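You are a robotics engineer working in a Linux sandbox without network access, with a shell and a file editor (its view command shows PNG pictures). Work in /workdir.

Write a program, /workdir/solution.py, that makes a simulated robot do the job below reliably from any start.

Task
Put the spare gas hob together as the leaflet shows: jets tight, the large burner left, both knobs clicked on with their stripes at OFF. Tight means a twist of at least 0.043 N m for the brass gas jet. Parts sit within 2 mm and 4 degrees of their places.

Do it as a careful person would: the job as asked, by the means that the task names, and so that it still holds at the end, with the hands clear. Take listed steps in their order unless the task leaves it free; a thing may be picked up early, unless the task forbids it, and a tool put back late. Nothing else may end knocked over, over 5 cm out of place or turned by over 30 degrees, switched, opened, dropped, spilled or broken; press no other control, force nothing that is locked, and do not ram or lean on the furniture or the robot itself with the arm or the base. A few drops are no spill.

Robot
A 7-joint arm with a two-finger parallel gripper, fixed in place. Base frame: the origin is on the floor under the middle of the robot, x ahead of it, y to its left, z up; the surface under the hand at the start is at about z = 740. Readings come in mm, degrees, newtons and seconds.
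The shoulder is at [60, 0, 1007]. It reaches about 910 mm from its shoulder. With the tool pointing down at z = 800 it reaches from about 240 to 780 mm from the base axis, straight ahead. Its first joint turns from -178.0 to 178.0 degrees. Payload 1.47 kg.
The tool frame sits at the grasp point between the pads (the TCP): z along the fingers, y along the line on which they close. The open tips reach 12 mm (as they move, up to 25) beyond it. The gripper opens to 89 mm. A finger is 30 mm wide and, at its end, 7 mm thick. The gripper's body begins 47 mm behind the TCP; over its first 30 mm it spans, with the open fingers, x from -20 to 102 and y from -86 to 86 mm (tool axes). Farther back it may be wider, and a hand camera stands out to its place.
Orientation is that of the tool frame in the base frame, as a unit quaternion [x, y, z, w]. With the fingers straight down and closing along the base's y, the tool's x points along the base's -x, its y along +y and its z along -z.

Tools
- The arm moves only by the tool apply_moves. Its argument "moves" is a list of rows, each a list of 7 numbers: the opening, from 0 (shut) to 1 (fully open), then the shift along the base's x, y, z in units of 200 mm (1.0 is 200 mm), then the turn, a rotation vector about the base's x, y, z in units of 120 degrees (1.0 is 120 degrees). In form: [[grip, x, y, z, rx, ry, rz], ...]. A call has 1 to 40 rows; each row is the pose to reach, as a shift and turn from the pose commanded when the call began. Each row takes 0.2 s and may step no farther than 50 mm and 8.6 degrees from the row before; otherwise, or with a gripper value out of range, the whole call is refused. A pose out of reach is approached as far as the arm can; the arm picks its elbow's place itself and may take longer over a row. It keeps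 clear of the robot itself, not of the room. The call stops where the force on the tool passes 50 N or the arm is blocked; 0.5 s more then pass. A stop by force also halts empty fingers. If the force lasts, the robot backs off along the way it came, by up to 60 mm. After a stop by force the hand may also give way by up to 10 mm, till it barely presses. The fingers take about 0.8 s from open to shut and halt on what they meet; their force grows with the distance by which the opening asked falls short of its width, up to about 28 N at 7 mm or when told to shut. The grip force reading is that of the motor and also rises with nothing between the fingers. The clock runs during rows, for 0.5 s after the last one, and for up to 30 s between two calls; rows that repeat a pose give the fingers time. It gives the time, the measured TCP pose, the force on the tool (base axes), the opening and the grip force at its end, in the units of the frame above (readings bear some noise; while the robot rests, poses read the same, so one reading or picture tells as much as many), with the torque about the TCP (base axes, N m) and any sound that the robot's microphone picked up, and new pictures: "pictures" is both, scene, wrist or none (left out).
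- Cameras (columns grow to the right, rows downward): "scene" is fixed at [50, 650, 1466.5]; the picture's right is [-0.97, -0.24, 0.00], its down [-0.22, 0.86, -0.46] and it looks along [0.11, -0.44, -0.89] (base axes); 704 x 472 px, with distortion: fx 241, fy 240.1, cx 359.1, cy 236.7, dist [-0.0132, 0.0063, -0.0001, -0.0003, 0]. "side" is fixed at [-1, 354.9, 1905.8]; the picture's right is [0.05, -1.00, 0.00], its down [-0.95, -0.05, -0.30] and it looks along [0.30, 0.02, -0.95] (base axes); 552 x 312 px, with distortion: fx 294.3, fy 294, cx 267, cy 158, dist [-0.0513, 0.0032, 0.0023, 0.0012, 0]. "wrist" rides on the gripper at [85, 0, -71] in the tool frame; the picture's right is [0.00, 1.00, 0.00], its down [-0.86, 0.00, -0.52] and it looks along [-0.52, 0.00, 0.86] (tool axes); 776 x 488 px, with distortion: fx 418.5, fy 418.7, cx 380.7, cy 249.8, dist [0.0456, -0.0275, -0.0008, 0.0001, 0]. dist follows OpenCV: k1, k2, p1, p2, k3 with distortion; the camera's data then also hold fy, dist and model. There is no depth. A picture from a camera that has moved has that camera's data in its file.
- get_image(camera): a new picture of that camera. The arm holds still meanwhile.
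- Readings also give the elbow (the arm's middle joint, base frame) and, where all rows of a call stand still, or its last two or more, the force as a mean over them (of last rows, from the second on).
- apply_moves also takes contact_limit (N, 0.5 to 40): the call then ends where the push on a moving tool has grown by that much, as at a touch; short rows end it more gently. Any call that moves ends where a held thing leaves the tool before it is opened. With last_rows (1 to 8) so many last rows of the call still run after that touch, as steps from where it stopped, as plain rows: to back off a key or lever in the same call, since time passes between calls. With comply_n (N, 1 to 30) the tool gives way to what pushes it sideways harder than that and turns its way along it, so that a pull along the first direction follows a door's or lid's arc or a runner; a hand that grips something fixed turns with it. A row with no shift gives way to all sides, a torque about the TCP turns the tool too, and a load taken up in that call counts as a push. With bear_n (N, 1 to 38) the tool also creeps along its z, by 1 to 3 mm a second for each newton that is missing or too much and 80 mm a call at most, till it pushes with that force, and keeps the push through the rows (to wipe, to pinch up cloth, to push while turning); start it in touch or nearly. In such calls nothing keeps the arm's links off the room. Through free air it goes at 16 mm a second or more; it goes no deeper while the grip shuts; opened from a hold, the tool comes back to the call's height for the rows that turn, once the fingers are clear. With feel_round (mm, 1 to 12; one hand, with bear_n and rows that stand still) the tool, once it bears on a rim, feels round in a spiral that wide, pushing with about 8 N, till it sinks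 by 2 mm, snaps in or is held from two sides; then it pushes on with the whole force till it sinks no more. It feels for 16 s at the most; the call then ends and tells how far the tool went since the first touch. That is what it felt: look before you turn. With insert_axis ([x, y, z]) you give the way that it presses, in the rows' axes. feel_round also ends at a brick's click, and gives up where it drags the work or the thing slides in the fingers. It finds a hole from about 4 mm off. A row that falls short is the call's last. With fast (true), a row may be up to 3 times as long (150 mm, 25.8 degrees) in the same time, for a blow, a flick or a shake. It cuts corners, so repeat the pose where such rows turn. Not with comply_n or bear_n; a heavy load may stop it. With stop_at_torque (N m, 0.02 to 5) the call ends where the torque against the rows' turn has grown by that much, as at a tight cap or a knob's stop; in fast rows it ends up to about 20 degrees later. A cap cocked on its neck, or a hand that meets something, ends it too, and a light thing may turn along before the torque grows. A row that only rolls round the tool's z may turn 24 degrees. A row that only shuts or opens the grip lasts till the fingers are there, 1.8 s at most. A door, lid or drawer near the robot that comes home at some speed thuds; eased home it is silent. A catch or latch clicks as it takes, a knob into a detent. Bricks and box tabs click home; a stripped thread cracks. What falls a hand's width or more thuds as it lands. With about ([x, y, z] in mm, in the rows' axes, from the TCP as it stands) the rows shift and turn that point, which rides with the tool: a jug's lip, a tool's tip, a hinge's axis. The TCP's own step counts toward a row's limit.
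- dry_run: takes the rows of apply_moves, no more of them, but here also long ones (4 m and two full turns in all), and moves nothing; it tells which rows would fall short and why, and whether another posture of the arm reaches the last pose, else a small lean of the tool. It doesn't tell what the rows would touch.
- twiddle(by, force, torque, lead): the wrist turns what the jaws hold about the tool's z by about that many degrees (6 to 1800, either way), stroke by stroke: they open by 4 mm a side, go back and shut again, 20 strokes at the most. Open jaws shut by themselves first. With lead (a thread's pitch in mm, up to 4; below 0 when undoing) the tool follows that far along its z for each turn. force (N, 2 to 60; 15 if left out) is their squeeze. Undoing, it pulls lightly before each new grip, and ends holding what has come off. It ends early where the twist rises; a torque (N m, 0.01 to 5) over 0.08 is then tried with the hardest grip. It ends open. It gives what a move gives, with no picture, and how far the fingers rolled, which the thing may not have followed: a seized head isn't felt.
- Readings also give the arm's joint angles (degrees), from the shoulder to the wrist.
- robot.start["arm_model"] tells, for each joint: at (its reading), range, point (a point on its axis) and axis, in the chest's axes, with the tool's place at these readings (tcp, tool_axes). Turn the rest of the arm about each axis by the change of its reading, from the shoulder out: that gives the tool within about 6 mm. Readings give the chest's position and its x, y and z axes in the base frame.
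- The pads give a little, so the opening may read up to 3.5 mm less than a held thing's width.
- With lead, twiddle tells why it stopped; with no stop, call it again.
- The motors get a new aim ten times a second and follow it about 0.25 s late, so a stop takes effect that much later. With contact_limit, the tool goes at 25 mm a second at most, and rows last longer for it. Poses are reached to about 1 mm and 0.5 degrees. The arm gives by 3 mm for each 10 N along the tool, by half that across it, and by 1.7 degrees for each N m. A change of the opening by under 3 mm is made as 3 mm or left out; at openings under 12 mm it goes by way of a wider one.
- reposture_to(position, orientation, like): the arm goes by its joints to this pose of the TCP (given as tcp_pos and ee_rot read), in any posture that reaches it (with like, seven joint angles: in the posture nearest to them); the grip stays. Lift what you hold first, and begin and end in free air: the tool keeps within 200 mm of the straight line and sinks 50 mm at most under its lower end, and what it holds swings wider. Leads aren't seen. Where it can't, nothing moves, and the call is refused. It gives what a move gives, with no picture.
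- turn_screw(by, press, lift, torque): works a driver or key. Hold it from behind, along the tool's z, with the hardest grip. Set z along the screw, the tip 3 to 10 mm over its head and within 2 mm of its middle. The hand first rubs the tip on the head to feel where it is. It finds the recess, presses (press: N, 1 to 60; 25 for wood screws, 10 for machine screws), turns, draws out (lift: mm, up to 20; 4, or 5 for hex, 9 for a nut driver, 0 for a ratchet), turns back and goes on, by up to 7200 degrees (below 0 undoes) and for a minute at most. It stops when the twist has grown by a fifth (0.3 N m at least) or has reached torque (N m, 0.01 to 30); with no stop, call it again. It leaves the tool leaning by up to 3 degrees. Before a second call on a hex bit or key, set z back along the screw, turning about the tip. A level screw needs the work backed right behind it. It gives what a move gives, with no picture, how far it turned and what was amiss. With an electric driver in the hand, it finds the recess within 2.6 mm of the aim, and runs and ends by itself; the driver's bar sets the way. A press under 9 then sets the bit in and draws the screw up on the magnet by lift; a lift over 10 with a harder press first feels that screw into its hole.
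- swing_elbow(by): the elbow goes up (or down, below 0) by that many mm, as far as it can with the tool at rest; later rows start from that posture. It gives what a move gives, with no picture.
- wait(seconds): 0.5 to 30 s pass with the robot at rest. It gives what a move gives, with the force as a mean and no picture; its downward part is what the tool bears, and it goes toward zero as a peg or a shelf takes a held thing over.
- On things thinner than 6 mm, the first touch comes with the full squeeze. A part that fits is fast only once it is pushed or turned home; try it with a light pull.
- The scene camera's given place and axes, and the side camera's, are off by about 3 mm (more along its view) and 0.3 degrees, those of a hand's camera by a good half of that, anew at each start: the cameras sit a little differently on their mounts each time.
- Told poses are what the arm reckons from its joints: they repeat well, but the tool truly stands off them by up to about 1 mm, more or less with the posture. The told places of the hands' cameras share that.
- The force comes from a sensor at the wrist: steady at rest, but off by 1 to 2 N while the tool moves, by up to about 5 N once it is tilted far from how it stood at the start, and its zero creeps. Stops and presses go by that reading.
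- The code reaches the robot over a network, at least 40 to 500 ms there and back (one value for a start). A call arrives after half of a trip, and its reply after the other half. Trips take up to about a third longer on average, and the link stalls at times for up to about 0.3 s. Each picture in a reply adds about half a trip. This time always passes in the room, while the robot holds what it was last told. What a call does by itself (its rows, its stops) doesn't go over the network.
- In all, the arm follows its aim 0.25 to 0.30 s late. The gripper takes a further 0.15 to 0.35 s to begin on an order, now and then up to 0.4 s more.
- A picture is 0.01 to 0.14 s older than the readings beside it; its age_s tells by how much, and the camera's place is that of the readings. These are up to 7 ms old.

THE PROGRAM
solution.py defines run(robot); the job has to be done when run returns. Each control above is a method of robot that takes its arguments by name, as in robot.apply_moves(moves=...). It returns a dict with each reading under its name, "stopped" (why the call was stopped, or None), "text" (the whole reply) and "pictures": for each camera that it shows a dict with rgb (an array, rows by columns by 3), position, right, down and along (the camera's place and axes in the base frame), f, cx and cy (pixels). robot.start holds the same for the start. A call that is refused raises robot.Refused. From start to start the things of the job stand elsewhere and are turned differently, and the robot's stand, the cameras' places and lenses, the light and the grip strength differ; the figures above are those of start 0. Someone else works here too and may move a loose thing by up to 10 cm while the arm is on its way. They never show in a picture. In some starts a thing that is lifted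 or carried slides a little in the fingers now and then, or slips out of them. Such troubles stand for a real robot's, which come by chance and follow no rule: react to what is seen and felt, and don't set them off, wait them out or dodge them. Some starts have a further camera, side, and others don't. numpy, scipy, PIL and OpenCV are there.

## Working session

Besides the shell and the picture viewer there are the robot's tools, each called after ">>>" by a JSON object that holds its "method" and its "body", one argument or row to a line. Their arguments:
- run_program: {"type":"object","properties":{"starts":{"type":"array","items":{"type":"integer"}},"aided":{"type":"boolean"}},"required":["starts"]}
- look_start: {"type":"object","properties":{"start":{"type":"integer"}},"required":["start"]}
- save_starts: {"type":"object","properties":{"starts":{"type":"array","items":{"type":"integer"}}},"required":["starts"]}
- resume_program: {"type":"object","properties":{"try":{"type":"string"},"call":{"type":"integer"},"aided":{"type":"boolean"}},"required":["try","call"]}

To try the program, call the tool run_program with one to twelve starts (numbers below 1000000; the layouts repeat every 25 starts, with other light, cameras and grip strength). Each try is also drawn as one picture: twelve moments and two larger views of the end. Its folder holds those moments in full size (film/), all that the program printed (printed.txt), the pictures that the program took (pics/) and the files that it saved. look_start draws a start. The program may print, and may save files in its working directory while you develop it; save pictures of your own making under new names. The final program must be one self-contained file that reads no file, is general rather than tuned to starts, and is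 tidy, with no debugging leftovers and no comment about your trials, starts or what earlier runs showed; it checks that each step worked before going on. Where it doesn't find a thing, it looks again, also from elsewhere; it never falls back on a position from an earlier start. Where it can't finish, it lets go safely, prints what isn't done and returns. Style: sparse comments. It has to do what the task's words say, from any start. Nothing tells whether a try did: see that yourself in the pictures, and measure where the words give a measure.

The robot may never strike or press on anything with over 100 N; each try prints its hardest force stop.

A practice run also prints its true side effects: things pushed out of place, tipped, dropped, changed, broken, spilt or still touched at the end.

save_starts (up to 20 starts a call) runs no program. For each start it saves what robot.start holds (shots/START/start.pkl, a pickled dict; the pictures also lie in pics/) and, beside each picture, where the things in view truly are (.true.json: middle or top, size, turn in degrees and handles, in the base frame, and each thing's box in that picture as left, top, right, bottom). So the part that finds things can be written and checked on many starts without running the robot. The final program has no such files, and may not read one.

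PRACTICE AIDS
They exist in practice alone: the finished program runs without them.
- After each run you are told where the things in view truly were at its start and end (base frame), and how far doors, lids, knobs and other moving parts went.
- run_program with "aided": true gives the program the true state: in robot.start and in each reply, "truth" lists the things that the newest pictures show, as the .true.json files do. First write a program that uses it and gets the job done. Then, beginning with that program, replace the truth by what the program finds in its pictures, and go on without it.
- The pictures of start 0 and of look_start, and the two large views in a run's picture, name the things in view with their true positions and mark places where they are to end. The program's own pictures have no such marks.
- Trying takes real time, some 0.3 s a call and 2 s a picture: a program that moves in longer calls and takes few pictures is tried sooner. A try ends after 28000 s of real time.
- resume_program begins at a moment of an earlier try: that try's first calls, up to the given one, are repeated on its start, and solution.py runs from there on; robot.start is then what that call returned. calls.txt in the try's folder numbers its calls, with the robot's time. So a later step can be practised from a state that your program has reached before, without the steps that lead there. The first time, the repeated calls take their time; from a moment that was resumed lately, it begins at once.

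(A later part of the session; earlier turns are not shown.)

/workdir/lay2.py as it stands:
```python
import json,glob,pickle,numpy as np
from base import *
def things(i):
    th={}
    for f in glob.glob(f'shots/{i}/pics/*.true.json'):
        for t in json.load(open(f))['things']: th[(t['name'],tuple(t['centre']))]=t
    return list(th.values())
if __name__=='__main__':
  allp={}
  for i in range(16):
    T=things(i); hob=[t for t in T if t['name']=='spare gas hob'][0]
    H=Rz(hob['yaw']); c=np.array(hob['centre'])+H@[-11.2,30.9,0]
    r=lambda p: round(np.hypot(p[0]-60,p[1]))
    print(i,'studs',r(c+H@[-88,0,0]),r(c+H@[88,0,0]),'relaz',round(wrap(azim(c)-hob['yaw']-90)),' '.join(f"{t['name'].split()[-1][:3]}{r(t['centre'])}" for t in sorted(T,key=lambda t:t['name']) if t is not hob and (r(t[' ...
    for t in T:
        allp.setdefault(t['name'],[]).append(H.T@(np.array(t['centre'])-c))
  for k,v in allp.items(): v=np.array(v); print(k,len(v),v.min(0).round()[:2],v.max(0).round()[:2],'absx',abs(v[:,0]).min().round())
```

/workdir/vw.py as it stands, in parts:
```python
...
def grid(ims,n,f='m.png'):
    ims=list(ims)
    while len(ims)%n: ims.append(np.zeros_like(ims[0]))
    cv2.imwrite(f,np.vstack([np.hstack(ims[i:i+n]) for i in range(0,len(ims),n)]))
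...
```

```bash
mkdir -p /workdir/src && cd /workdir && cat > src/a_geom.py <<'E'
"""Puts the spare gas hob together as its leaflet shows. Units: mm, degrees, newtons."""
from collections import namedtuple

import cv2
import numpy as np
from scipy.ndimage import map_coordinates
from scipy.optimize import least_squares
from scipy.spatial.transform import Rotation

TABLE, HOB_TOP = 740., 790.
SHOULDER = np.array([60., 0, 1007])
UP = np.array([0, 0, 1.])
FLAT = np.array([1., 1, 0])
CAMERA = np.array([85., 0, -71])
GAZE = np.array([-.518, 0, .8555])

# Hob frame: origin on its top midway between the studs, x to the right, y to the back.
BURNER_X, SPINDLE_Y = 88., -118.
HOB_BODY = (-178, 178, -151, 89)
WORDS = (((-88.66, -88.43, .7), 20), ((87.06, -88.45, .7), 20),
         ((-39.08, -117.96, .7), 36), ((133.97, -118.07, .7), 36))

Pose = namedtuple('Pose', 'p R')


class Trouble(Exception):
    """A step did not work."""


def vec(*v):
    return np.array(v, float)


def turn(v):
    return Rotation.from_rotvec(v, degrees=True).as_matrix()


def rotvec(R):
    return Rotation.from_matrix(R).as_rotvec(degrees=True)


def Rz(a):
    return turn([0, 0, a])


def wrap(a):
    return (a + 180) % 360 - 180


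def norm(v):
    return np.linalg.norm(v, axis=-1)


def ramp(x, lo, hi):
    return np.clip((x - lo) / (hi - lo), 0, 1)


def along(a):
    return Rz(a)[:, 0]


def bearing(v):
    return np.degrees(np.arctan2(v[1], v[0]))


def azimuth(p):
    return bearing(p - SHOULDER)


def at_height(p, z):
    return vec(p[0], p[1], z)


def tool(heading, pitch=0.):
    """Hand with its camera side toward heading, the fingers swung that way by pitch."""
    return Rz(heading) @ turn([0, -pitch, 0]) @ np.diag([1., -1, -1])


def heading_of(R):
    return bearing(-R[:, 1]) - 90


def tip(width):
    """How far the finger tips reach beyond the TCP."""
    return np.interp(width, [0, 13, 25, 36, 53, 71, 89], [24.1, 24.9, 24.9, 24.3, 22.2, 18.4, 12])


def slack(p, R):
    """How much farther the arm could stretch at this pose."""
    d = p - R[:, 2] * 246.8 - SHOULDER
    a = d @ R[:, 2]
    return 648 - np.hypot(a, norm(d - a * R[:, 2]) - 76)
E
cat > src/c_vision.py <<'E'


class View:
    """A picture with its camera. hand: the tool's pose and opening; fix: the camera's mounting error."""

    def __init__(self, picture, hand=None, width=89., fix=np.zeros(6)):
        self.data, self.hand = picture, hand
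        self.rgb = cv2.GaussianBlur(np.asarray(picture['rgb'], np.float32), (0, 0), .6)
        self.free = np.ones(self.rgb.shape[:2], np.float32)
        self.mount(fix)
        for side in (-1, 1) if hand else ():
            corners = [(x, side * (width / 2 + y), tip(width) - back) for x in (-15.5, 15.5)
                       for y, back in ((-.5, -.5), (8, -.5), (-.5, 65), (20, 42), (36, 65))]
            pixels = self.project(np.array(corners) @ hand.R.T + hand.p)
            cv2.fillConvexPoly(self.free, cv2.convexHull(pixels.round().astype(np.int32)), 0)

    def mount(self, fix):
        R = self.hand.R if self.hand else np.eye(3)
        self.eye = np.array(self.data['position']) + R @ fix[:3]
        self.axes = np.array([self.data[k] for k in ('right', 'down', 'along')]) @ turn(R @ fix[3:]).T

    def project(self, points):
        c, q = self.data, (np.asarray(points) - self.eye) @ self.axes.T
        depth = np.maximum(q[..., 2], 1e-3)
        x, y = q[..., 0] / depth, q[..., 1] / depth
        k1, k2, p1, p2, k3 = c.get('dist', np.zeros(5))
        r = x * x + y * y
        s = np.minimum(r, 1.3 * (c['cx'] ** 2 + c['cy'] ** 2) / c['f'] ** 2)
        g = 1 + k1 * s + k2 * s * s + k3 * s ** 3
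        u = c['cx'] + c['f'] * (x * g + 2 * p1 * x * y + p2 * (s + 2 * x * x))
        v = c['cy'] + c.get('fy', c['f']) * (y * g + p1 * (s + 2 * y * y) + 2 * p2 * x * y)
        return np.clip(np.stack([u, v], -1), -3000, 3000)

    def sample(self, pixels):
        """Colours at a grid of pixels, and which of them are in plain sight."""
        u = pixels.astype(np.float32)
        return (cv2.remap(self.rgb, u, None, cv2.INTER_LINEAR, borderMode=cv2.BORDER_REPLICATE),
                cv2.remap(self.free, u, None, cv2.INTER_LINEAR) > .99)

    def plan(self, centre, half, res, R=np.eye(3)):
        """The plane through centre as seen from straight above: colours, sight and points."""
        nx, ny = np.round(np.broadcast_to(half, 2) / res).astype(int)
        x, y = np.meshgrid(np.arange(-nx, nx + 1) * res, np.arange(-ny, ny + 1) * res)
        points = centre + x[..., None] * R[:, 0] + y[..., None] * R[:, 1]
        return *self.sample(self.project(points)), points


def materials(rgb):
    c = np.log(rgb + 6)
    warm, yellow, light = c[..., 0] - c[..., 1], c[..., 1] - c[..., 2], rgb.mean(-1)
    grey = ramp(warm, .34, .18) * ramp(yellow, .36, .22)
    return dict(red=ramp(warm - yellow, .12, .3), brass=ramp(yellow, .36, .56), grey=grey,
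                crown=np.maximum(ramp(yellow, .25, .45), ramp(light, 190, 230)),
                steel=grey * ramp(light, 35, 70), black=grey * ramp(light, 85, 50), dark=ramp(light, 90, 50))


def blur(image, sigma):
    return cv2.GaussianBlur(np.float32(image), (0, 0), sigma)


def convolve(image, kernel):
    return cv2.filter2D(np.float32(image), -1, np.float32(kernel), borderType=cv2.BORDER_CONSTANT)


def polar(radius):
    x, y = np.meshgrid(*[np.arange(-int(radius) - 2, int(radius) + 3.)] * 2)
    return np.hypot(x, y), np.arctan2(y, x)


def band_mean(image, seen, r0, r1):
    r = polar(r1)[0]
    band = (r >= r0) & (r <= r1)
    return convolve(image * seen, band) / np.maximum(convolve(seen, band), .6 * band.sum())


def circle_support(rgb, seen, radius):
    """For each point, how much of a circle round it runs along edges."""
    c = blur(np.log(rgb + 15), .8)
    gy, gx = np.gradient(c, axis=(0, 1))
    xx, yy, xy = (gx * gx).sum(-1), (gy * gy).sum(-1), (gx * gy).sum(-1)
    weight = seen / (xx + yy + .06 ** 2)
    r, a = polar(radius + 1)
    ring = ramp(abs(r - radius), 1.3, .3)
    total = convolve((xx - yy) * weight, ring * np.cos(2 * a)) + convolve(2 * xy * weight, ring * np.sin(2 * a))
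    return np.maximum(total, 0) / np.maximum(convolve(seen, ring), .75 * ring.sum())


def peaks(score, gap, floor):
    top = (score == cv2.dilate(score, np.ones((gap, gap)))) & (score > floor)
    return sorted(zip(*np.nonzero(top)), key=lambda i: -score[i])
E
cat > t2.py <<'E'
import glob,json,pickle,time
exec(open('src/a_geom.py').read()+open('src/c_vision.py').read())
def load(f): return pickle.load(open(f,'rb'))
def data():
    D=[]
    for s in (1,3,10,13):
        for f in sorted(glob.glob(f'runs/017_start{s}/*.pkl')):
            v=load(f); D.append((f[5:-4],View(v['im'],Pose(v['p'],v['R']),v['w']),v['T']))
    for s in range(16):
        st=load(f'shots/{s}/start.pkl')
        D.append((f'shot{s}',View(st['pictures']['wrist'],Pose(np.array(st['tcp_pos']),Rotation.from_quat(st['ee_rot']).as_matrix())),json.load(open(f'shots/{s}/pics/000_wrist.true.json'))['things']))
    return D
K={'mixing tube':(26,(13,7.75),[('steel',9,12),('dark',0,4)]),
 'steel drip ring':(3,(13.75,),[('steel',17,38)]),
 'large burner crown':(18,(29,13.3),[('crown',15,26)]),
 'small burner crown':(18,(21,13.3),[('crown',15,19)]),
 'large burner cap':(14,(30,),[('grey',0,27)]),
 'small burner cap':(14,(22,),[('grey',0,19)]),
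 'black gas knob':(12,(18,),[('black',0,16)]),
 'brass gas jet':(7,(),[('brass',0,6),('-brass',13,18)]),
}
if __name__=='__main__':
  D=data()
  for k,(h,circles,bands) in K.items():
    tp=[];fp=[]
    for n,v,T in D:
        c=v.eye+v.axes[2]*(TABLE+h-v.eye[2])/v.axes[2][2]
        rgb,seen,P=v.plan(c,min(330,1.1*(v.eye[2]-TABLE)),1.); m=materials(rgb)
        sc=np.mean([circle_support(rgb,seen,r) for r in circles],0) if circles else 1
        for cl,r0,r1 in bands: sc=sc*band_mean(1-m[cl[1:]] if cl[0]=='-' else m[cl],seen,r0,r1)
        sc=np.float32(sc*ramp(band_mean(m['red'],seen,0,max(circles+(0,))+40+30*('ring' in k)),.05,.2))
        tr=[np.array(t['centre'][:2]) for t in T if t['name']==k]
        for i in peaks(sc,21,.1):
            d=min([norm(P[i][:2]-t) for t in tr]+[999])
            o=min(T,key=lambda t:norm(P[i][:2]-t['centre'][:2])) if T else None
            (tp if d<7 else fp).append((round(float(sc[i]),2),n,o and o['name'].split()[-1],o and int(norm(P[i][:2]-o['centre'][:2]))))
    tp.sort(); fp.sort(reverse=True)
    print(k,len(tp),np.percentile([t[0] for t in tp],[0,10,25,50,90]).round(2),'\n  FP',fp[:7])
E
time python3 t2.py
```

```text
mixing tube 72 [0.13 0.85 0.97 0.98 0.99] 
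  FP [(0.92, '017_start3/s1', 'crown', 6), (0.92, '017_start3/p12', 'crown', 2), (0.91, '017_start13/p8', 'crown', 0), (0.91, '017_start10/p12', 'crown', 4), (0.9, '017_start13/p1', 'crown', 3), (0.89, '017_start1/p13', 'crown', 2), (0.87, '017_start10/s1', 'crown', 2)]
steel drip ring 58 [0.14 0.44 0.96 0.98 0.98] 
  FP [(0.38, 'shot1', 'cap', 123), (0.37, '017_start3/p5', 'jet', 102), (0.34, '017_start13/p12', 'leaflet', 120), (0.34, '017_start10/p6', 'knob', 102), (0.34, '017_start1/s3', 'cap', 94), (0.33, 'shot2', 'knob', 103), (0.33, 'shot13', 'hob', 239)]
large burner crown 20 [0.32 0.56 0.66 0.74 0.87] 
  FP [(0.5, '017_start3/s1', 'ring', 1), (0.49, 'shot5', 'ring', 4), (0.49, 'shot4', 'ring', 14), (0.49, 'shot2', 'ring', 8), (0.49, 'shot11', 'ring', 8), (0.49, 'shot10', 'ring', 12), (0.49, '017_start13/s1', 'ring', 1)]
small burner crown 27 [0.21 0.47 0.6  0.72 0.84] 
  FP [(0.52, '017_start3/p2', 'crown', 3), (0.51, '017_start1/p0', 'crown', 2), (0.5, '017_start10/p1', 'crown', 2), (0.49, 'shot4', 'ring', 14), (0.49, 'shot11', 'ring', 8), (0.49, 'shot10', 'ring', 12), (0.49, '017_start13/s1', 'ring', 1)]
large burner cap 19 [0.62 0.81 0.84 0.9  0.94] 
  FP [(0.55, '017_start3/p10', 'cap', 10), (0.51, '017_start3/p6', 'tube', 44), (0.5, '017_start10/p8', 'knob', 86), (0.48, '017_start10/p10', 'cap', 10), (0.46, '017_start3/p9', 'knob', 95), (0.43, '017_start1/s0', 'cap', 9), (0.42, '017_start3/p7', 'jet', 91)]
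small burner cap 24 [0.37 0.82 0.84 0.91 0.94] 
  FP [(0.67, 'shot1', 'knob', 3), (0.64, '017_start1/p7', 'knob', 4), (0.64, '017_start1/p6', 'knob', 2), (0.63, '017_start3/c0', 'knob', 3), (0.63, '017_start13/p5', 'knob', 0), (0.62, 'shot7', 'knob', 5), (0.62, '017_start13/c0', 'knob', 1)]
black gas knob 61 [0.11 0.39 0.5  0.58 0.72] 
  FP [(0.74, '017_start3/p1', 'knob', 12), (0.73, 'shot3', 'knob', 13), (0.7, 'shot4', 'knob', 7), (0.7, '017_start10/s3', 'knob', 8), (0.69, '017_start1/p7', 'knob', 8), (0.68, 'shot12', 'knob', 10), (0.68, '017_start1/c2', 'knob', 17)]
brass gas jet 161 [0.47 0.81 0.92 1.   1.  ] 
  FP [(1.0, 'shot6', 'support', 215), (1.0, '017_start3/c0', 'jet', 7), (1.0, '017_start3/c0', 'jet', 7), (0.99, 'shot13', 'support', 141), (0.99, '017_start13/s0', 'support', 119), (0.98, '017_start3/s0', 'support', 180), (0.98, '017_start10/s0', 'support', 139)]
real	2m10.630s
user	2m7.797s
sys	0m5.385s
```

```bash
cd /workdir && cat > src/d_hob.py <<'E'


def box(shape, res, yaw, x0, x1, y0, y1):
    """Mask of a box in a frame turned by yaw, on a kernel of this half size."""
    x, y = np.meshgrid(*[np.arange(-shape, shape + 1) * res] * 2)
    c, s = along(yaw)[:2]
    u, v = c * x + s * y, c * y - s * x
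    return (u >= x0) & (u <= x1) & (v >= y0) & (v <= y1)


def guess_hob(views):
    """The pale slab on the red table that faces the robot."""
    res, best = 6., (.3, None)
    x0, x1, y0, y1 = HOB_BODY
    maps = []
    for view in views:
        rgb, seen, points = view.plan(vec(550, 0, HOB_TOP), (600, 950), res)
        m = materials(rgb)
        maps.append((m['steel'] * seen, m['red'] * seen, seen))
    pale, red, seen = np.sum(maps, 0)
    pale, red = pale / np.maximum(seen, 1), red / np.maximum(seen, 1)
    away = points - SHOULDER
    facing, distance = bearing(away.T).T - 90, norm(away[..., :2])
    for yaw in range(-165, -14, 3):
        inside = box(48, res, yaw, x0, x1, y0, y1)
        round_it = box(48, res, yaw, x0 - 40, x1 + 40, y0 - 40, y1 + 15) & ~inside
        score = convolve(pale - red, inside / inside.sum()) * ramp(convolve(red, round_it / round_it.sum()), 0, 1) ** .5
        score *= (abs(wrap(facing - yaw)) < 35) & (distance > 400) & (distance < 850)
        i = np.unravel_index(score.argmax(), score.shape)
        if score[i] > best[0]:
            best = score[i], Pose(points[i], Rz(yaw))
    return best[1]


def ink(rgb, res):
    """How much darker than the enamel round it each point is, and that enamel's brightness."""
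    light = blur(rgb.mean(-1), .2 / res + .3)
    enamel = cv2.morphologyEx(light, cv2.MORPH_CLOSE, np.ones((int(4.4 / res) | 1,) * 2))
    return 1 - light / (enamel + 1), enamel


def search_words(view, hob):
    """The hob's pose from its four printed words, when it is known only roughly."""
    res, best = 1., (2.2, None)
    rgb, seen, points = view.plan(hob.p + hob.R @ vec(0, -50, .7), (290, 200), res, hob.R)
    dark, enamel = ink(rgb, res)
    pale = cv2.erode(materials(blur(rgb, 2))['steel'] * seen, np.ones((9, 9)))
    marks = np.minimum(dark, .3) * pale
    found = {}
    for length in {w for _, w in WORDS}:
        word = box(26, res, 0, 2 - length / 2, length / 2 - 2, -3, 3)
        margin = box(26, res, 0, -length / 2 - 6, length / 2 + 6, -11, 11) & ~box(26, res, 0, -length / 2 - 1, length / 2 + 1, -6, 6)
        found[length] = np.clip(convolve(marks, word / word.sum() - 2 * margin / margin.sum()) / .14, 0, 1)
    for yaw in np.arange(-20, 20.1, 1.):
        score = 0
        for place, length in WORDS:
            shift = np.c_[np.eye(2), -(Rz(yaw) @ place)[:2] / res]
            score = score + cv2.warpAffine(found[length], shift, found[length].shape[::-1])
        score = blur(score, 1)
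        i = np.unravel_index(score.argmax(), score.shape)
        if score[i] > best[0]:
            best = score[i], Pose(at_height(points[i], HOB_TOP), hob.R @ Rz(yaw))
    return best[1]


def read_words(view, hob):
    """(view, place on the hob, pixel) for each word that is wholly in sight near its place."""
    sightings = []
    for place, length in WORDS:
        middle = hob.p + hob.R @ place
        for margin in (8, 3.5):
            rgb, seen, points = view.plan(middle, (length / 2 + margin, 3.5 + margin), .2, hob.R)
            dark, enamel = ink(rgb, .2)
            level = np.maximum(cv2.dilate(dark, np.ones((31, 21))), max(.5 * dark.max(), .2))
            weight = ramp(dark / level, .3, .7)
            if weight.sum() == 0:
                break
            middle = (points * weight[..., None]).sum((0, 1)) / weight.sum()
        else:
            spread = np.sqrt(np.average(((points - middle) @ hob.R)[..., :2] ** 2, (0, 1), weight))
            whole = abs(spread[0] / length - .29) < .025 and 1.7 < spread[1] < 2.6
            if whole and seen.all() and enamel.min() > .55 * enamel.max():
                sightings.append((view, vec(*place), view.project(middle)))
    return sightings


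def fit_hob(sightings, hob, fix=None):
    """The hob's pose that explains the sightings; with fix, the camera's mounting error too."""
    def moved(x):
        return Pose(hob.p + vec(x[0], x[1], 0), hob.R @ Rz(x[2]))

    def misses(x):
        pose, out = moved(x), []
        for view, place, pixel in sightings:
            if fix is not None:
                view.mount(x[3:])
            point = pose.p + pose.R @ place
            out.append((view.project(point) - pixel) * norm(point - view.eye) / view.data['f'])
        return np.r_[np.ravel(out), x[2] * .02, x[3:6] * .05, x[6:] * .3]

    fit = least_squares(misses, np.r_[0, 0, 0, fix if fix is not None else []], loss='soft_l1', f_scale=.3, diff_step=None)
    return moved(fit.x), fit.x[3:], norm(misses(fit.x)[:2 * len(sightings)].reshape(-1, 2))
E
cat > t3.py <<'E'
import glob,json,pickle,time
exec(open('src/a_geom.py').read()+open('src/c_vision.py').read()+open('src/d_hob.py').read())
from lay2 import things
def load(f): return pickle.load(open(f,'rb'))
def truehob(T):
    h=[t for t in T if t['name']=='spare gas hob'][0]; R=Rz(h['yaw'])
    return Pose(at_height(h['centre'],790)+R@[-11.2,30.9,0],R)
def err(h,t): return None if h is None else ((t.R.T@(h.p-t.p))[:2].round(1).tolist(),round(float(rotvec(h.R@t.R.T)[2]),2))
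if __name__=='__main__':
  for s in range(16):
    st=load(f'shots/{s}/start.pkl'); t=truehob(things(s))
    hand=Pose(np.array(st['tcp_pos']),Rotation.from_quat(st['ee_rot']).as_matrix())
    V={k:View(p,hand if k=='wrist' else None) for k,p in st['pictures'].items()}
    t0=time.time(); print(s,err(guess_hob(V.values()),t),round(time.time()-t0,1),{k:err(guess_hob([v]),t) for k,v in V.items()})
  rng=np.random.default_rng(0)
  for s in (1,3,10,13):
    t=truehob(things(s)); S=[]
    for n in ('s0','c0','c1','c2','c3'):
        d=load(f'runs/017_start{s}/{n}.pkl'); v=View(d['im'],Pose(d['p'],d['R']),d['w'])
        g=Pose(t.p+rng.uniform(-40,40,3)*FLAT,t.R@Rz(rng.uniform(-10,10))); t0=time.time()
        h=search_words(v,g); w=read_words(v,h or t); S+=w
        print(s,n,err(h,t),round(time.time()-t0,1),len(w),err(fit_hob(w,h)[0],t) if w and h else '')
    h,fix,m=fit_hob(S,t,np.zeros(6)); print(err(h,t),fix.round(2),m.round(2)); pickle.dump(fix,open(f'fix{s}.pkl','wb'))
E
time python3 t3.py
```

```text
0 ([-5.7, 0.8], -1.0) 0.3 {'scene': ([-5.7, 0.8], -1.0), 'wrist': None, 'side': ([-5.7, 0.8], -1.0)}
1 ([-3.6, 0.9], 0.0) 0.3 {'scene': ([-3.6, 9.4], 0.0), 'wrist': ([721.8, -71.2], -87.0), 'side': ([0.6, 5.2], 3.0)}
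2 ([-4.4, 1.6], 0.0) 0.3 {'scene': ([-4.4, 1.6], 0.0), 'wrist': ([-4.4, -23.8], 0.0), 'side': ([-4.4, 1.6], 0.0)}
3 ([0.6, -11.1], -1.0) 0.3 {'scene': ([17.3, -30.3], -1.0), 'wrist': ([-6.7, -28.6], -1.0), 'side': ([-4.2, 7.3], -1.0)}
4 ([-5.1, 0.9], 0.0) 0.3 {'scene': ([-5.1, 0.9], 0.0), 'wrist': ([-9.3, -28.8], 0.0), 'side': ([-0.8, -3.3], -3.0)}
5 ([-2.0, -5.0], 1.0) 0.3 {'scene': ([-6.1, -0.6], 1.0), 'wrist': ([-10.5, -4.7], 1.0), 'side': ([2.3, -0.9], 1.0)}
6 ([-5.8, -4.0], 0.0) 0.3 {'scene': ([-22.7, -4.0], 0.0), 'wrist': ([2.7, -12.5], 0.0), 'side': ([-1.5, 0.2], 3.0)}
7 ([-3.4, -14.4], -1.0) 0.3 {'scene': ([-21.0, -27.0], -1.0), 'wrist': None, 'side': ([-3.6, -8.4], -1.0)}
8 ([4.5, -1.4], -1.0) 0.3 {'scene': ([4.5, -1.4], -1.0), 'wrist': ([-7.5, -23.1], -1.0), 'side': ([0.1, 2.7], -1.0)}
9 ([-5.6, -11.3], 2.0) 0.3 {'scene': ([-14.9, -42.2], -1.0), 'wrist': ([0.4, -10.8], -1.0), 'side': ([-0.1, -4.8], -1.0)}
10 ([1.3, 0.2], 0.0) 0.3 {'scene': ([1.3, 0.2], 0.0), 'wrist': None, 'side': ([-2.9, 4.5], 0.0)}
11 ([1.0, -10.9], 3.0) 0.3 {'scene': ([8.9, -28.1], 0.0), 'wrist': ([-4.3, -17.4], 0.0), 'side': ([5.8, 1.7], 0.0)}
12 ([1.6, -3.0], 1.0) 0.3 {'scene': ([-2.5, 1.4], 1.0), 'wrist': ([0.7, -28.4], 1.0), 'side': ([17.6, -29.0], 1.0)}
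13 ([0.2, -0.9], 0.0) 0.3 {'scene': ([-5.8, 11.1], 0.0), 'wrist': ([6.2, -12.9], 0.0), 'side': ([-5.8, 5.1], 0.0)}
14 ([-2.5, -4.5], -1.0) 0.3 {'scene': ([-2.5, -4.5], -1.0), 'wrist': ([-19.4, -5.1], -1.0), 'side': ([6.0, -4.2], -1.0)}
15 ([-5.2, -12.0], 1.0) 0.3 {'scene': ([-9.9, -30.4], 1.0), 'wrist': ([13.2, -16.7], 1.0), 'side': ([0.4, -5.6], 1.0)}
1 s0 ([1.2, -0.9], 0.33) 0.2 4 ([1.4, -0.5], 0.18)
1 c0 None 0.2 2 
1 c1 ([1.3, -1.4], 0.05) 0.2 3 ([2.2, -1.0], 0.15)
1 c2 ([0.9, -1.0], 0.51) 0.2 3 ([2.1, -0.8], 0.14)
1 c3 None 0.2 2 
([1.1, -1.7], 0.32) [-1.96 -0.18  1.63  0.05 -0.03 -0.12] [0.13 0.39 0.5  0.86 0.16 0.06 0.16 0.12 0.1  0.23 0.1  0.21 0.04 0.19]
3 s0 ([1.4, -2.0], -0.06) 0.1 3 ([2.0, -2.0], -0.33)
3 c0 None 0.2 2 
3 c1 ([1.4, -1.8], -0.22) 0.1 3 ([3.0, -1.5], -0.38)
3 c2 ([2.0, -2.3], -0.8) 0.2 3 ([2.2, -2.4], -0.27)
3 c3 None 0.2 2 
([-0.1, -2.2], 0.0) [-1.76 -1.88  0.97  0.05  0.17 -0.23] [0.38 0.35 0.76 0.24 0.2  1.66 0.59 0.48 0.62 0.58 0.42 0.25 0.19]
10 s0 ([0.3, 1.4], -0.24) 0.1 4 ([0.2, 1.7], -0.27)
10 c0 None 0.1 2 
10 c1 ([1.7, 1.1], -0.21) 0.2 3 ([2.4, 1.4], -0.22)
10 c2 ([1.2, 1.2], 0.01) 0.2 2 ([1.5, 1.6], -0.13)
10 c3 None 0.2 2 
([1.9, -0.6], -1.32) [-3.09 -3.06  0.09 -0.86  0.08  0.73] [0.26 0.25 0.37 1.48 0.06 0.2  0.11 0.23 0.02 0.35 0.4  0.08 0.15]
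13 s0 ([1.9, -1.3], -0.39) 0.2 3 ([1.6, -1.3], -0.15)
13 c0 None 0.2 2 
13 c1 ([1.8, -1.1], -0.46) 0.2 3 ([1.3, -1.5], -0.17)
13 c2 ([1.7, -1.8], -0.5) 0.2 3 ([1.3, -1.8], -0.22)
13 c3 None 0.2 2 
([0.5, -0.7], -0.29) [ 1.15  0.53  0.26  0.21 -0.1   0.28] [0.22 0.54 1.08 0.03 0.04 0.28 0.31 0.09 0.05 0.33 0.23 0.1  0.18]
real	0m24.669s
user	0m25.942s
sys	0m0.540s
```

```bash
cd /workdir && cat > t4.py <<'E'
from t3 import *
from vw import grid
ims=[]
for s in (1,3,10,13):
    t=truehob(things(s)); S=[]
    for n in ('s0','c0','c1','c2','c3'):
        d=load(f'runs/017_start{s}/{n}.pkl'); v=View(d['im'],Pose(d['p'],d['R']),d['w']); S+=read_words(v,t)
    h,fix,m=fit_hob(S,t,np.zeros(6))
    for (v,pl,px),e in sorted(zip(S,m),key=lambda a:-a[1])[:5]:
        v.mount(fix); rgb,seen,P=v.plan(h.p+h.R@pl,(22,8),.2,h.R); dark,en=ink(rgb,.2)
        level = np.maximum(cv2.dilate(dark, np.ones((31, 21))), max(.5 * dark.max(), .2)); w=ramp(dark/level,.3,.7)
        a=np.vstack([rgb[::-1,:,::-1],np.dstack([w[::-1]*255]*3)]).astype(np.uint8).copy()
        cv2.putText(a,f'{e:.2f}',(2,14),0,.5,(0,0,255)); cv2.drawMarker(a,(110,121),(0,255,0)); ims.append(a)
grid(ims,5)
E
python3 t4.py
```

```text
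(no output)
```

View /workdir/m.png

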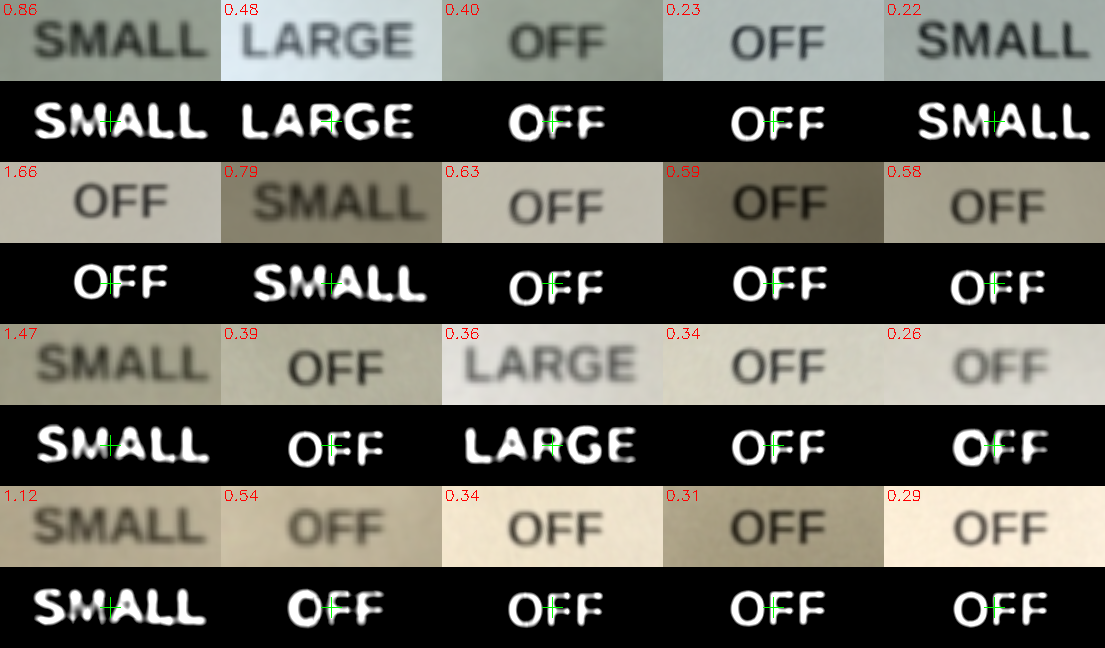

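```bash
cd /workdir && cat > t4.py <<'E'
from t3 import *
import t3
def rw(view,hob,mode):
    out=[]
    for v,place,px in read_words(view,hob):
        length=20 if abs(place[1]+88)<2 else 36
        middle=hob.p+hob.R@place
        for it in range(3):
            rgb,seen,P=view.plan(middle,(length/2+(4 if it==0 else 3),6.5),.2,hob.R)
            dark,en=ink(rgb,.2)
            if mode=='lin': w=np.maximum(dark-.03,0)
            elif mode=='log': w=np.maximum(-np.log(1-dark)-.03,0)
            elif mode=='g2': w=np.maximum(1-(1-dark)**2.2-.06,0)
            elif mode=='ext':
                w=np.zeros_like(dark); px_=blur(dark,1).max(0); py=dark.mean(1)
                def ends(p):
                    l=p[:len(p)//3].max(); r=p[-len(p)//3:].max()
                    a=np.clip(np.maximum.accumulate(p)/l,0,1); b=np.clip(np.maximum.accumulate(p[::-1])/r,0,1)
                    return ((1-ramp(a,.2,.7)).sum()-(1-ramp(b,.2,.7)).sum())/2*.2
                middle=middle+hob.R@vec(ends(px_),ends(py),0); continue
            middle=(P*w[...,None]).sum((0,1))/w.sum()
        out.append((view,place,view.project(middle)))
    return out
sets=[]
for s in (1,3,10,13):
    t=truehob(things(s)); V=[]
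    for n in ('s0','c0','c1','c2','c3','s1','s3'):
        d=load(f'runs/017_start{s}/{n}.pkl'); V.append(View(d['im'],Pose(d['p'],d['R']),d['w']))
    sets.append((t,V))
V=[]
for i in range(13):
    d=load(f'runs/005_start0/hob{i}.pkl'); V.append(View(d['im'],Pose(d['p'],d['R']),d.get('w',0)))
sets.append((truehob(things(0)),V))
for mode in ('thr','lin','log','g2','ext'):
    SS=[]
    for t,V in sets:
        for v in V: v.mount(np.zeros(6))
        h=search_words(V[0],t) or t
        SS.append([w for v in V for w in (read_words(v,h) if mode=='thr' else rw(v,h,mode))])
    pl=[np.array(w[0]) for w in WORDS]; off=np.zeros((4,3))
    for it in range(4):
        R=[[] for _ in range(4)]; out=[]
        for (t,V),S in zip(sets,SS):
            ix=[int(np.argmin([norm(p-q) for q in pl])) for _,p,_ in S]
            S2=[(v,p+off[i],px) for (v,p,px),i in zip(S,ix)]
            h,fix,m=fit_hob(S2,t,np.zeros(6)); out.append((len(m),np.sqrt((m**2).mean()).round(2),m.max().round(2),fix.round(1).tolist()))
            for (v,p,px),i in zip(S2,ix):
                v.mount(fix); r=least_squares(lambda x:v.project(h.p+h.R@(p+[*x,0]))-px,[0,0]).x; R[i].append([*r,0])
        off+=np.array([np.median(r,0) for r in R])
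    print(mode,off[:,:2].round(2).tolist()); print(*out,sep='\n')
E
python3 t4.py 2>&1 | sed 's/np.float64//g'
```

```text
thr [[-0.16, -0.1], [0.07, -0.05], [-0.24, -0.04], [0.73, -0.21]]
(18, (0.42), (0.77), [-1.8, 0.8, 1.5, 0.1, -0.0, 0.2])
(16, (0.56), (1.44), [-1.1, -1.5, 0.5, 0.1, 0.1, -0.2])
(17, (0.38), (0.73), [-2.0, -3.3, 0.3, -0.5, -0.1, 0.0])
(16, (0.37), (0.91), [2.1, 0.1, -0.2, 0.2, -0.3, 0.0])
(29, (0.35), (0.7), [-0.1, 1.0, -0.5, -0.1, 0.0, -0.2])
lin [[-0.02, -0.07], [0.16, -0.02], [-0.72, 0.04], [0.58, -0.04]]
(18, (0.37), (0.76), [-1.7, 1.0, 1.6, 0.2, -0.0, 0.2])
(16, (0.52), (1.22), [-1.3, -1.2, 0.4, 0.2, 0.1, -0.2])
(17, (0.41), (1.01), [-2.2, -3.1, 0.2, -0.5, -0.1, 0.0])
(16, (0.34), (0.72), [2.0, 0.3, -0.2, 0.3, -0.3, 0.0])
(29, (0.4), (1.0), [-0.1, 1.2, -0.4, -0.1, 0.0, -0.1])
log [[-0.01, -0.08], [0.19, -0.04], [-0.76, 0.06], [0.65, -0.02]]
(18, (0.37), (0.78), [-1.7, 1.0, 1.6, 0.2, -0.0, 0.2])
(16, (0.51), (1.19), [-1.3, -1.2, 0.4, 0.2, 0.1, -0.2])
(17, (0.42), (1.08), [-2.2, -3.1, 0.2, -0.5, -0.1, 0.0])
(16, (0.35), (0.78), [2.0, 0.3, -0.2, 0.3, -0.3, 0.0])
(29, (0.44), (1.1), [-0.2, 1.2, -0.4, -0.1, 0.0, -0.1])
g2 [[-0.02, -0.06], [0.16, -0.03], [-0.69, 0.03], [0.53, -0.06]]
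(18, (0.36), (0.69), [-1.8, 1.0, 1.6, 0.2, -0.0, 0.2])
(16, (0.52), (1.27), [-1.3, -1.3, 0.4, 0.2, 0.1, -0.2])
(17, (0.39), (0.95), [-2.1, -3.1, 0.3, -0.5, -0.1, 0.0])
(16, (0.35), (0.75), [2.0, 0.3, -0.2, 0.3, -0.3, 0.0])
(29, (0.38), (0.91), [-0.1, 1.2, -0.5, -0.0, 0.0, -0.1])
ext [[-0.23, -0.09], [-0.12, -0.33], [-1.82, 0.35], [1.43, -0.01]]
(18, (0.76), (2.65), [-1.8, 0.4, 1.2, 0.1, -0.0, 0.1])
(16, (1.0), (3.17), [-1.5, -0.9, 0.1, 0.1, 0.2, -0.2])
(17, (1.68), (4.34), [-2.1, -3.0, 0.5, -0.6, -0.1, -0.0])
(16, (0.31), (0.68), [1.9, 0.2, -0.3, 0.3, -0.2, 0.0])
(29, (1.18), (3.86), [-0.1, 0.9, -0.4, -0.1, 0.0, -0.2])
```

```bash
cd /workdir && python3 - <<'E'
src=open('t4.py').read().split("for mode in ('thr'")[0]
exec(src)
off=np.array([[-.02,-.07,0],[.16,-.02,0],[-.72,.04,0],[.58,-.04,0]]); pl=[np.array(w[0]) for w in WORDS]
for t,V in sets:
    h=search_words(V[0],t) or t
    S=[(k,v,p+off[int(np.argmin([norm(p-q) for q in pl]))],px) for k,v in enumerate(V) for _,p,px in rw(v,h,'lin')]
    for mode in ('base','f','k','z','view'):
        def res(x):
            out=[]
            for k,v,p,px in S:
                d0=v.data; v.data=dict(d0); v.mount(x[3:9])
                if mode in('f','k'): v.data['f']*=1+x[9]/100; v.data['fy']*=1+x[9]/100
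                if mode=='k': v.data['dist']=d0['dist']+[x[10]/100,0,0,0,0]; v.data['cx']+=x[11]; v.data['cy']+=x[12]
                P=h.p+[x[0],x[1],x[13]*(mode=='z')]+h.R@Rz(x[2])@p
                if mode=='view': P=P+x[14+3*k:17+3*k]
                out.append((v.project(P)-px)*norm(P-v.eye)/418); v.data=d0
            return np.r_[np.ravel(out),x[3:6]*.05,x[6:9]*.3,x[9:14]*.01,x[14:]*.2]
        r=least_squares(res,np.zeros(14+3*len(V))); m=norm(r.fun[:2*len(S)].reshape(-1,2))
        print(mode,np.sqrt((m**2).mean()).round(2),m.max().round(2),r.x[3:14].round(2), r.x[14:].reshape(-1,3).round(1).tolist() if mode=='view' else '')
    print()
E
```

```text
base 0.36 0.66 [-1.65  1.1   1.59  0.21 -0.05  0.2   0.    0.    0.    0.    0.  ] 
f 0.33 0.63 [-0.95  1.03  0.4   0.19 -0.07  0.2   0.54  0.    0.    0.    0.  ] 
k 0.3 0.45 [-1.11  0.97  0.97  0.18 -0.14  0.19  0.1   0.47  0.04  0.17  0.  ] 
z 0.36 0.66 [-1.6   1.07  1.    0.2  -0.01  0.2   0.    0.    0.    0.    0.51] 
view 0.17 0.39 [-1.84  0.16  1.37  0.03 -0.01  0.12 -0.    0.    0.   -0.    0.  ] [[-0.0, -0.1, -0.1], [-0.0, -0.1, -0.7], [-0.3, 0.2, -0.3], [-0.3, -0.1, -0.2], [0.0, -0.1, 0.8], [0.3, 0.3, 0.8], [0.4, -0.0, -0.1]]

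base 0.5 1.12 [-1.06 -1.48  0.48  0.14  0.08 -0.22  0.    0.    0.    0.    0.  ] 
f 0.5 1.09 [-0.95 -1.49  0.26  0.14  0.08 -0.22  0.1   0.    0.    0.    0.  ] 
k 0.48 1.02 [-0.77 -1.84 -0.09  0.2   0.12 -0.19  0.35 -0.21 -1.19 -0.2   0.  ] 
z 0.42 0.97 [-0.96 -1.51 -1.5   0.13  0.22 -0.22  0.    0.    0.    0.    1.73] 
view 0.16 0.24 [-1.   -1.61  0.48  0.04  0.07 -0.18 -0.   -0.   -0.    0.    0.  ] [[-0.0, 0.1, 0.5], [-0.1, 0.2, -0.9], [0.4, -0.4, -0.3], [-0.3, 0.3, 0.3], [-0.0, 0.4, 0.6], [-0.2, -0.3, 0.2], [0.3, -0.2, -0.1]]

base 0.4 0.92 [-2.18 -3.02  0.27 -0.47 -0.11  0.01  0.    0.    0.    0.    0.  ] 
f 0.39 0.9 [-1.82 -3.05 -0.38 -0.47 -0.12  0.    0.29  0.    0.    0.    0.  ] 
k 0.34 0.58 [-1.65 -3.61 -0.68 -0.39 -0.06  0.05  0.57 -0.32 -1.76 -0.35  0.  ] 
z 0.39 0.92 [-2.08 -3.02 -0.37 -0.47 -0.08  0.    0.    0.    0.    0.    0.59] 
view 0.19 0.37 [-2.46 -3.22  0.31 -0.51 -0.09 -0.    0.   -0.   -0.    0.    0.  ] [[0.3, 0.4, 1.2], [-0.2, 0.1, -1.0], [0.1, 0.0, -0.3], [0.0, 0.2, 0.0], [-0.0, -0.3, -0.0], [0.1, -0.1, 0.1], [-0.3, -0.4, 0.2]]

base 0.34 0.67 [ 2.05  0.33 -0.12  0.3  -0.26  0.03  0.    0.    0.    0.    0.  ] 
f 0.33 0.74 [ 1.81  0.34  0.34  0.3  -0.26  0.03 -0.2   0.    0.    0.    0.  ] 
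k 0.3 0.62 [ 1.99  0.52 -0.26  0.28 -0.03  0.02  0.23 -0.46  0.51 -1.54  0.  ] 
z 0.34 0.67 [ 2.06  0.33 -0.27  0.3  -0.25  0.03 -0.    0.    0.    0.    0.12] 
view 0.15 0.33 [ 0.67 -0.39 -0.5   0.17  0.02 -0.05 -0.    0.    0.    0.    0.  ] [[0.3, 0.0, 0.9], [0.1, 0.3, -0.5], [-0.2, 0.0, -0.4], [-0.2, 0.4, 0.1], [-0.1, -0.2, 0.0], [0.2, 0.2, -0.1], [-0.2, -0.8, -0.1]]

base 0.4 0.95 [-0.27  1.08 -0.45 -0.07  0.06 -0.14  0.    0.    0.    0.    0.  ] 
f 0.39 1.01 [-0.81  1.13  0.23 -0.06  0.08 -0.13 -0.38  0.    0.    0.    0.  ] 
k 0.36 0.82 [-1.06  0.99  0.65  0.15  0.26  0.09 -0.55 -0.06 -2.6  -1.35  0.  ] 
z 0.4 0.94 [-0.25  1.08 -0.52 -0.07  0.06 -0.14  0.    0.    0.    0.    0.08] 
view 0.16 0.49 [-0.15  1.82 -0.25  0.08  0.   -0.06  0.    0.    0.    0.   -0.  ] [[-0.4, 0.5, 0.3], [-0.3, 0.1, -0.0], [0.1, 0.1, -0.5], [0.5, -0.0, 1.0], [-0.3, -0.0, 0.1], [0.0, -0.1, 0.0], [0.6, -0.3, 0.5], [-0.1, 0.2, -0.0], [-0.1, 0.2, -0.0], [0.4, -0.1, -0.1], [-0.1, -0.1, -0.4], [-0.4, -0.2, -0.5], [0.1, -0.1, 0.1]]
```

```bash
cd /workdir && ls src && python3 - <<'E'
s=open('src/a_geom.py').read()
s=s.replace('''WORDS = (((-88.66, -88.43, .7), 20), ((87.06, -88.45, .7), 20),
         ((-39.08, -117.96, .7), 36), ((133.97, -118.07, .7), 36))''','''WORDS = (((-88.7, -88.5, .7), 20), ((87.2, -88.5, .7), 20), ((-39.8, -117.9, .7), 36), ((134.5, -118.1, .7), 36))''')
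open('src/a_geom.py','w').write(s)
s=open('src/d_hob.py').read()
s=s.replace('''        for margin in (8, 3.5):
''','''        for margin, floor in ((8, .1), (3, .03)):
''').replace('''            level = np.maximum(cv2.dilate(dark, np.ones((31, 21))), max(.5 * dark.max(), .2))
            weight = ramp(dark / level, .3, .7)
            if weight.sum() == 0:
''','''            weight = np.maximum(dark - floor, 0)
            if dark.max() < .2:
''').replace(", diff_step=None","")
open('src/d_hob.py','w').write(s)
E
cat > t4.py <<'E'
from t3 import *
from vw import grid
# word spreads, and close pictures of support / standing jet / cap side for the models
for s in (1,3,10,13):
    t=truehob(things(s)); S=[]
    for n in ('s0','c0','c1','c2','c3','s1','s3'):
        d=load(f'runs/017_start{s}/{n}.pkl'); v=View(d['im'],Pose(d['p'],d['R']),d['w']); S+=read_words(v,t)
    h,fix,m=fit_hob(S,t,np.zeros(6)); print(len(S),err(h,t),fix.round(2),m.max().round(2)); pickle.dump(fix,open(f'fix{s}.pkl','wb'))
ims=[]
def show(f,c,half,yaw=0,g=.5,fix=np.zeros(6)):
    d=load(f); v=View(d['im'],Pose(d['p'],d['R']),d.get('w',0),fix)
    rgb,seen,P=v.plan(vec(*c),half,half/230,Rz(yaw)); a=(255*(rgb[:460,:460][::-1,:,::-1]/255)**g).astype(np.uint8).copy()
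    step=10 if half>30 else 2
    for k in np.arange(-(half//step)*step,half,step):
        u=int(230+k*230/half); cv2.line(a,(u,226),(u,232),(0,255,0)); cv2.line(a,(227,u-1),(233,u-1),(0,255,0))
    ims.append(a)
import glob
for f in sorted(glob.glob('runs/017_start3/p*.pkl')):
    d=load(f); v=View(d['im'])
    t=min(d['T'],key=lambda t:norm(v.project(vec(*t['centre']))-[380,250]))
    if 'support' in t['name']:
        print(f,t); fx=load('fix3.pkl')
        show(f,(*t['centre'][:2],750),92,t['yaw'],fix=fx); show(f,(*t['centre'][:2],796),92,t['yaw'],fix=fx)
for f in sorted(glob.glob('runs/009_start0/a*.pkl')):
    d=load(f); J=[t for t in d.get('T',[]) if 'jet' in t['name'] and t['centre'][2]>780]
    if J and f[-5] in '03': print(f,J[0]); show(f,(*J[0]['centre'][:2],808 if f[-5]=='3' else 797),15,g=1)
d=load('runs/016_start0/knob.pkl'); t=[t for t in d['T'] if 'knob' in t['name'] and t['centre'][0]<200][0]
show('runs/016_start0/knob.pkl',(*t['centre'][:2],767),23,t['yaw']); show('runs/016_start0/knob.pkl',(*t['centre'][:2],752),23,t['yaw'])
grid(ims,4)
E
python3 t4.py; ls runs/009_start0 runs/004_start0
```

```text
a_geom.py
c_vision.py
d_hob.py
17 ([1.3, -1.4], 0.13) [-1.79  0.95  1.6   0.18 -0.03  0.2 ] 0.8
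12 ([0.2, -2.3], -0.06) [-1.46 -1.16  0.38  0.16  0.14 -0.22] 1.26
15 ([1.1, -0.7], -0.54) [-2.19 -2.99  0.29 -0.48 -0.11  0.01] 0.98
13 ([0.4, -1.0], -0.06) [ 1.84  0.17 -0.24  0.25 -0.22  0.02] 0.81
runs/017_start3/p10.pkl {'name': 'iron pan support', 'centre': [736.0, 446.0, 768.0], 'size': [150.0, 150.0, 56.0], 'yaw': 80.0, 'tilt': 0, 'foot_top_z': [740.0, 796.0]}
runs/017_start3/p3.pkl {'name': 'iron pan support', 'centre': [685.0, -225.0, 768.0], 'size': [150.0, 150.0, 56.0], 'yaw': -98.0, 'tilt': 0, 'foot_top_z': [740.0, 796.0]}
runs/009_start0/a0.pkl {'name': 'brass gas jet', 'centre': [393.0, 336.0, 797.0], 'size': [14.0, 14.0, 18.0], 'yaw': 49.0, 'tilt': 90, 'foot_top_z': [789.0, 805.0]}
runs/009_start0/a3.pkl {'name': 'brass gas jet', 'centre': [393.0, 334.0, 799.0], 'size': [14.0, 14.0, 18.0], 'yaw': 130.0, 'tilt': 0, 'foot_top_z': [790.0, 808.0]}
runs/004_start0:
calls.txt
capL0.pkl
capL1.pkl
capL2.pkl
crownS0.pkl
crownS1.pkl
crownS2.pkl
film
film.png
jet0.pkl
jet1.pkl
jet2.pkl
jet20.pkl
jet21.pkl
jet22.pkl
knob0.pkl
knob1.pkl
knob2.pkl
peg0.pkl
peg1.pkl
peg2.pkl
pics
printed.txt
ring0.pkl
ring1.pkl
ring2.pkl
solution.py
spin0.pkl
spin1.pkl
spin2.pkl
stud0.pkl
stud1.pkl
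stud2.pkl
sup0.pkl
sup1.pkl
sup2.pkl
tube0.pkl
tube1.pkl
tube2.pkl

runs/009_start0:
a0.pkl
a1.pkl
a2.pkl
a3.pkl
a4.pkl
a5.pkl
a6.pkl
calls.txt
film
film.png
pics
printed.txt
solution.py
```

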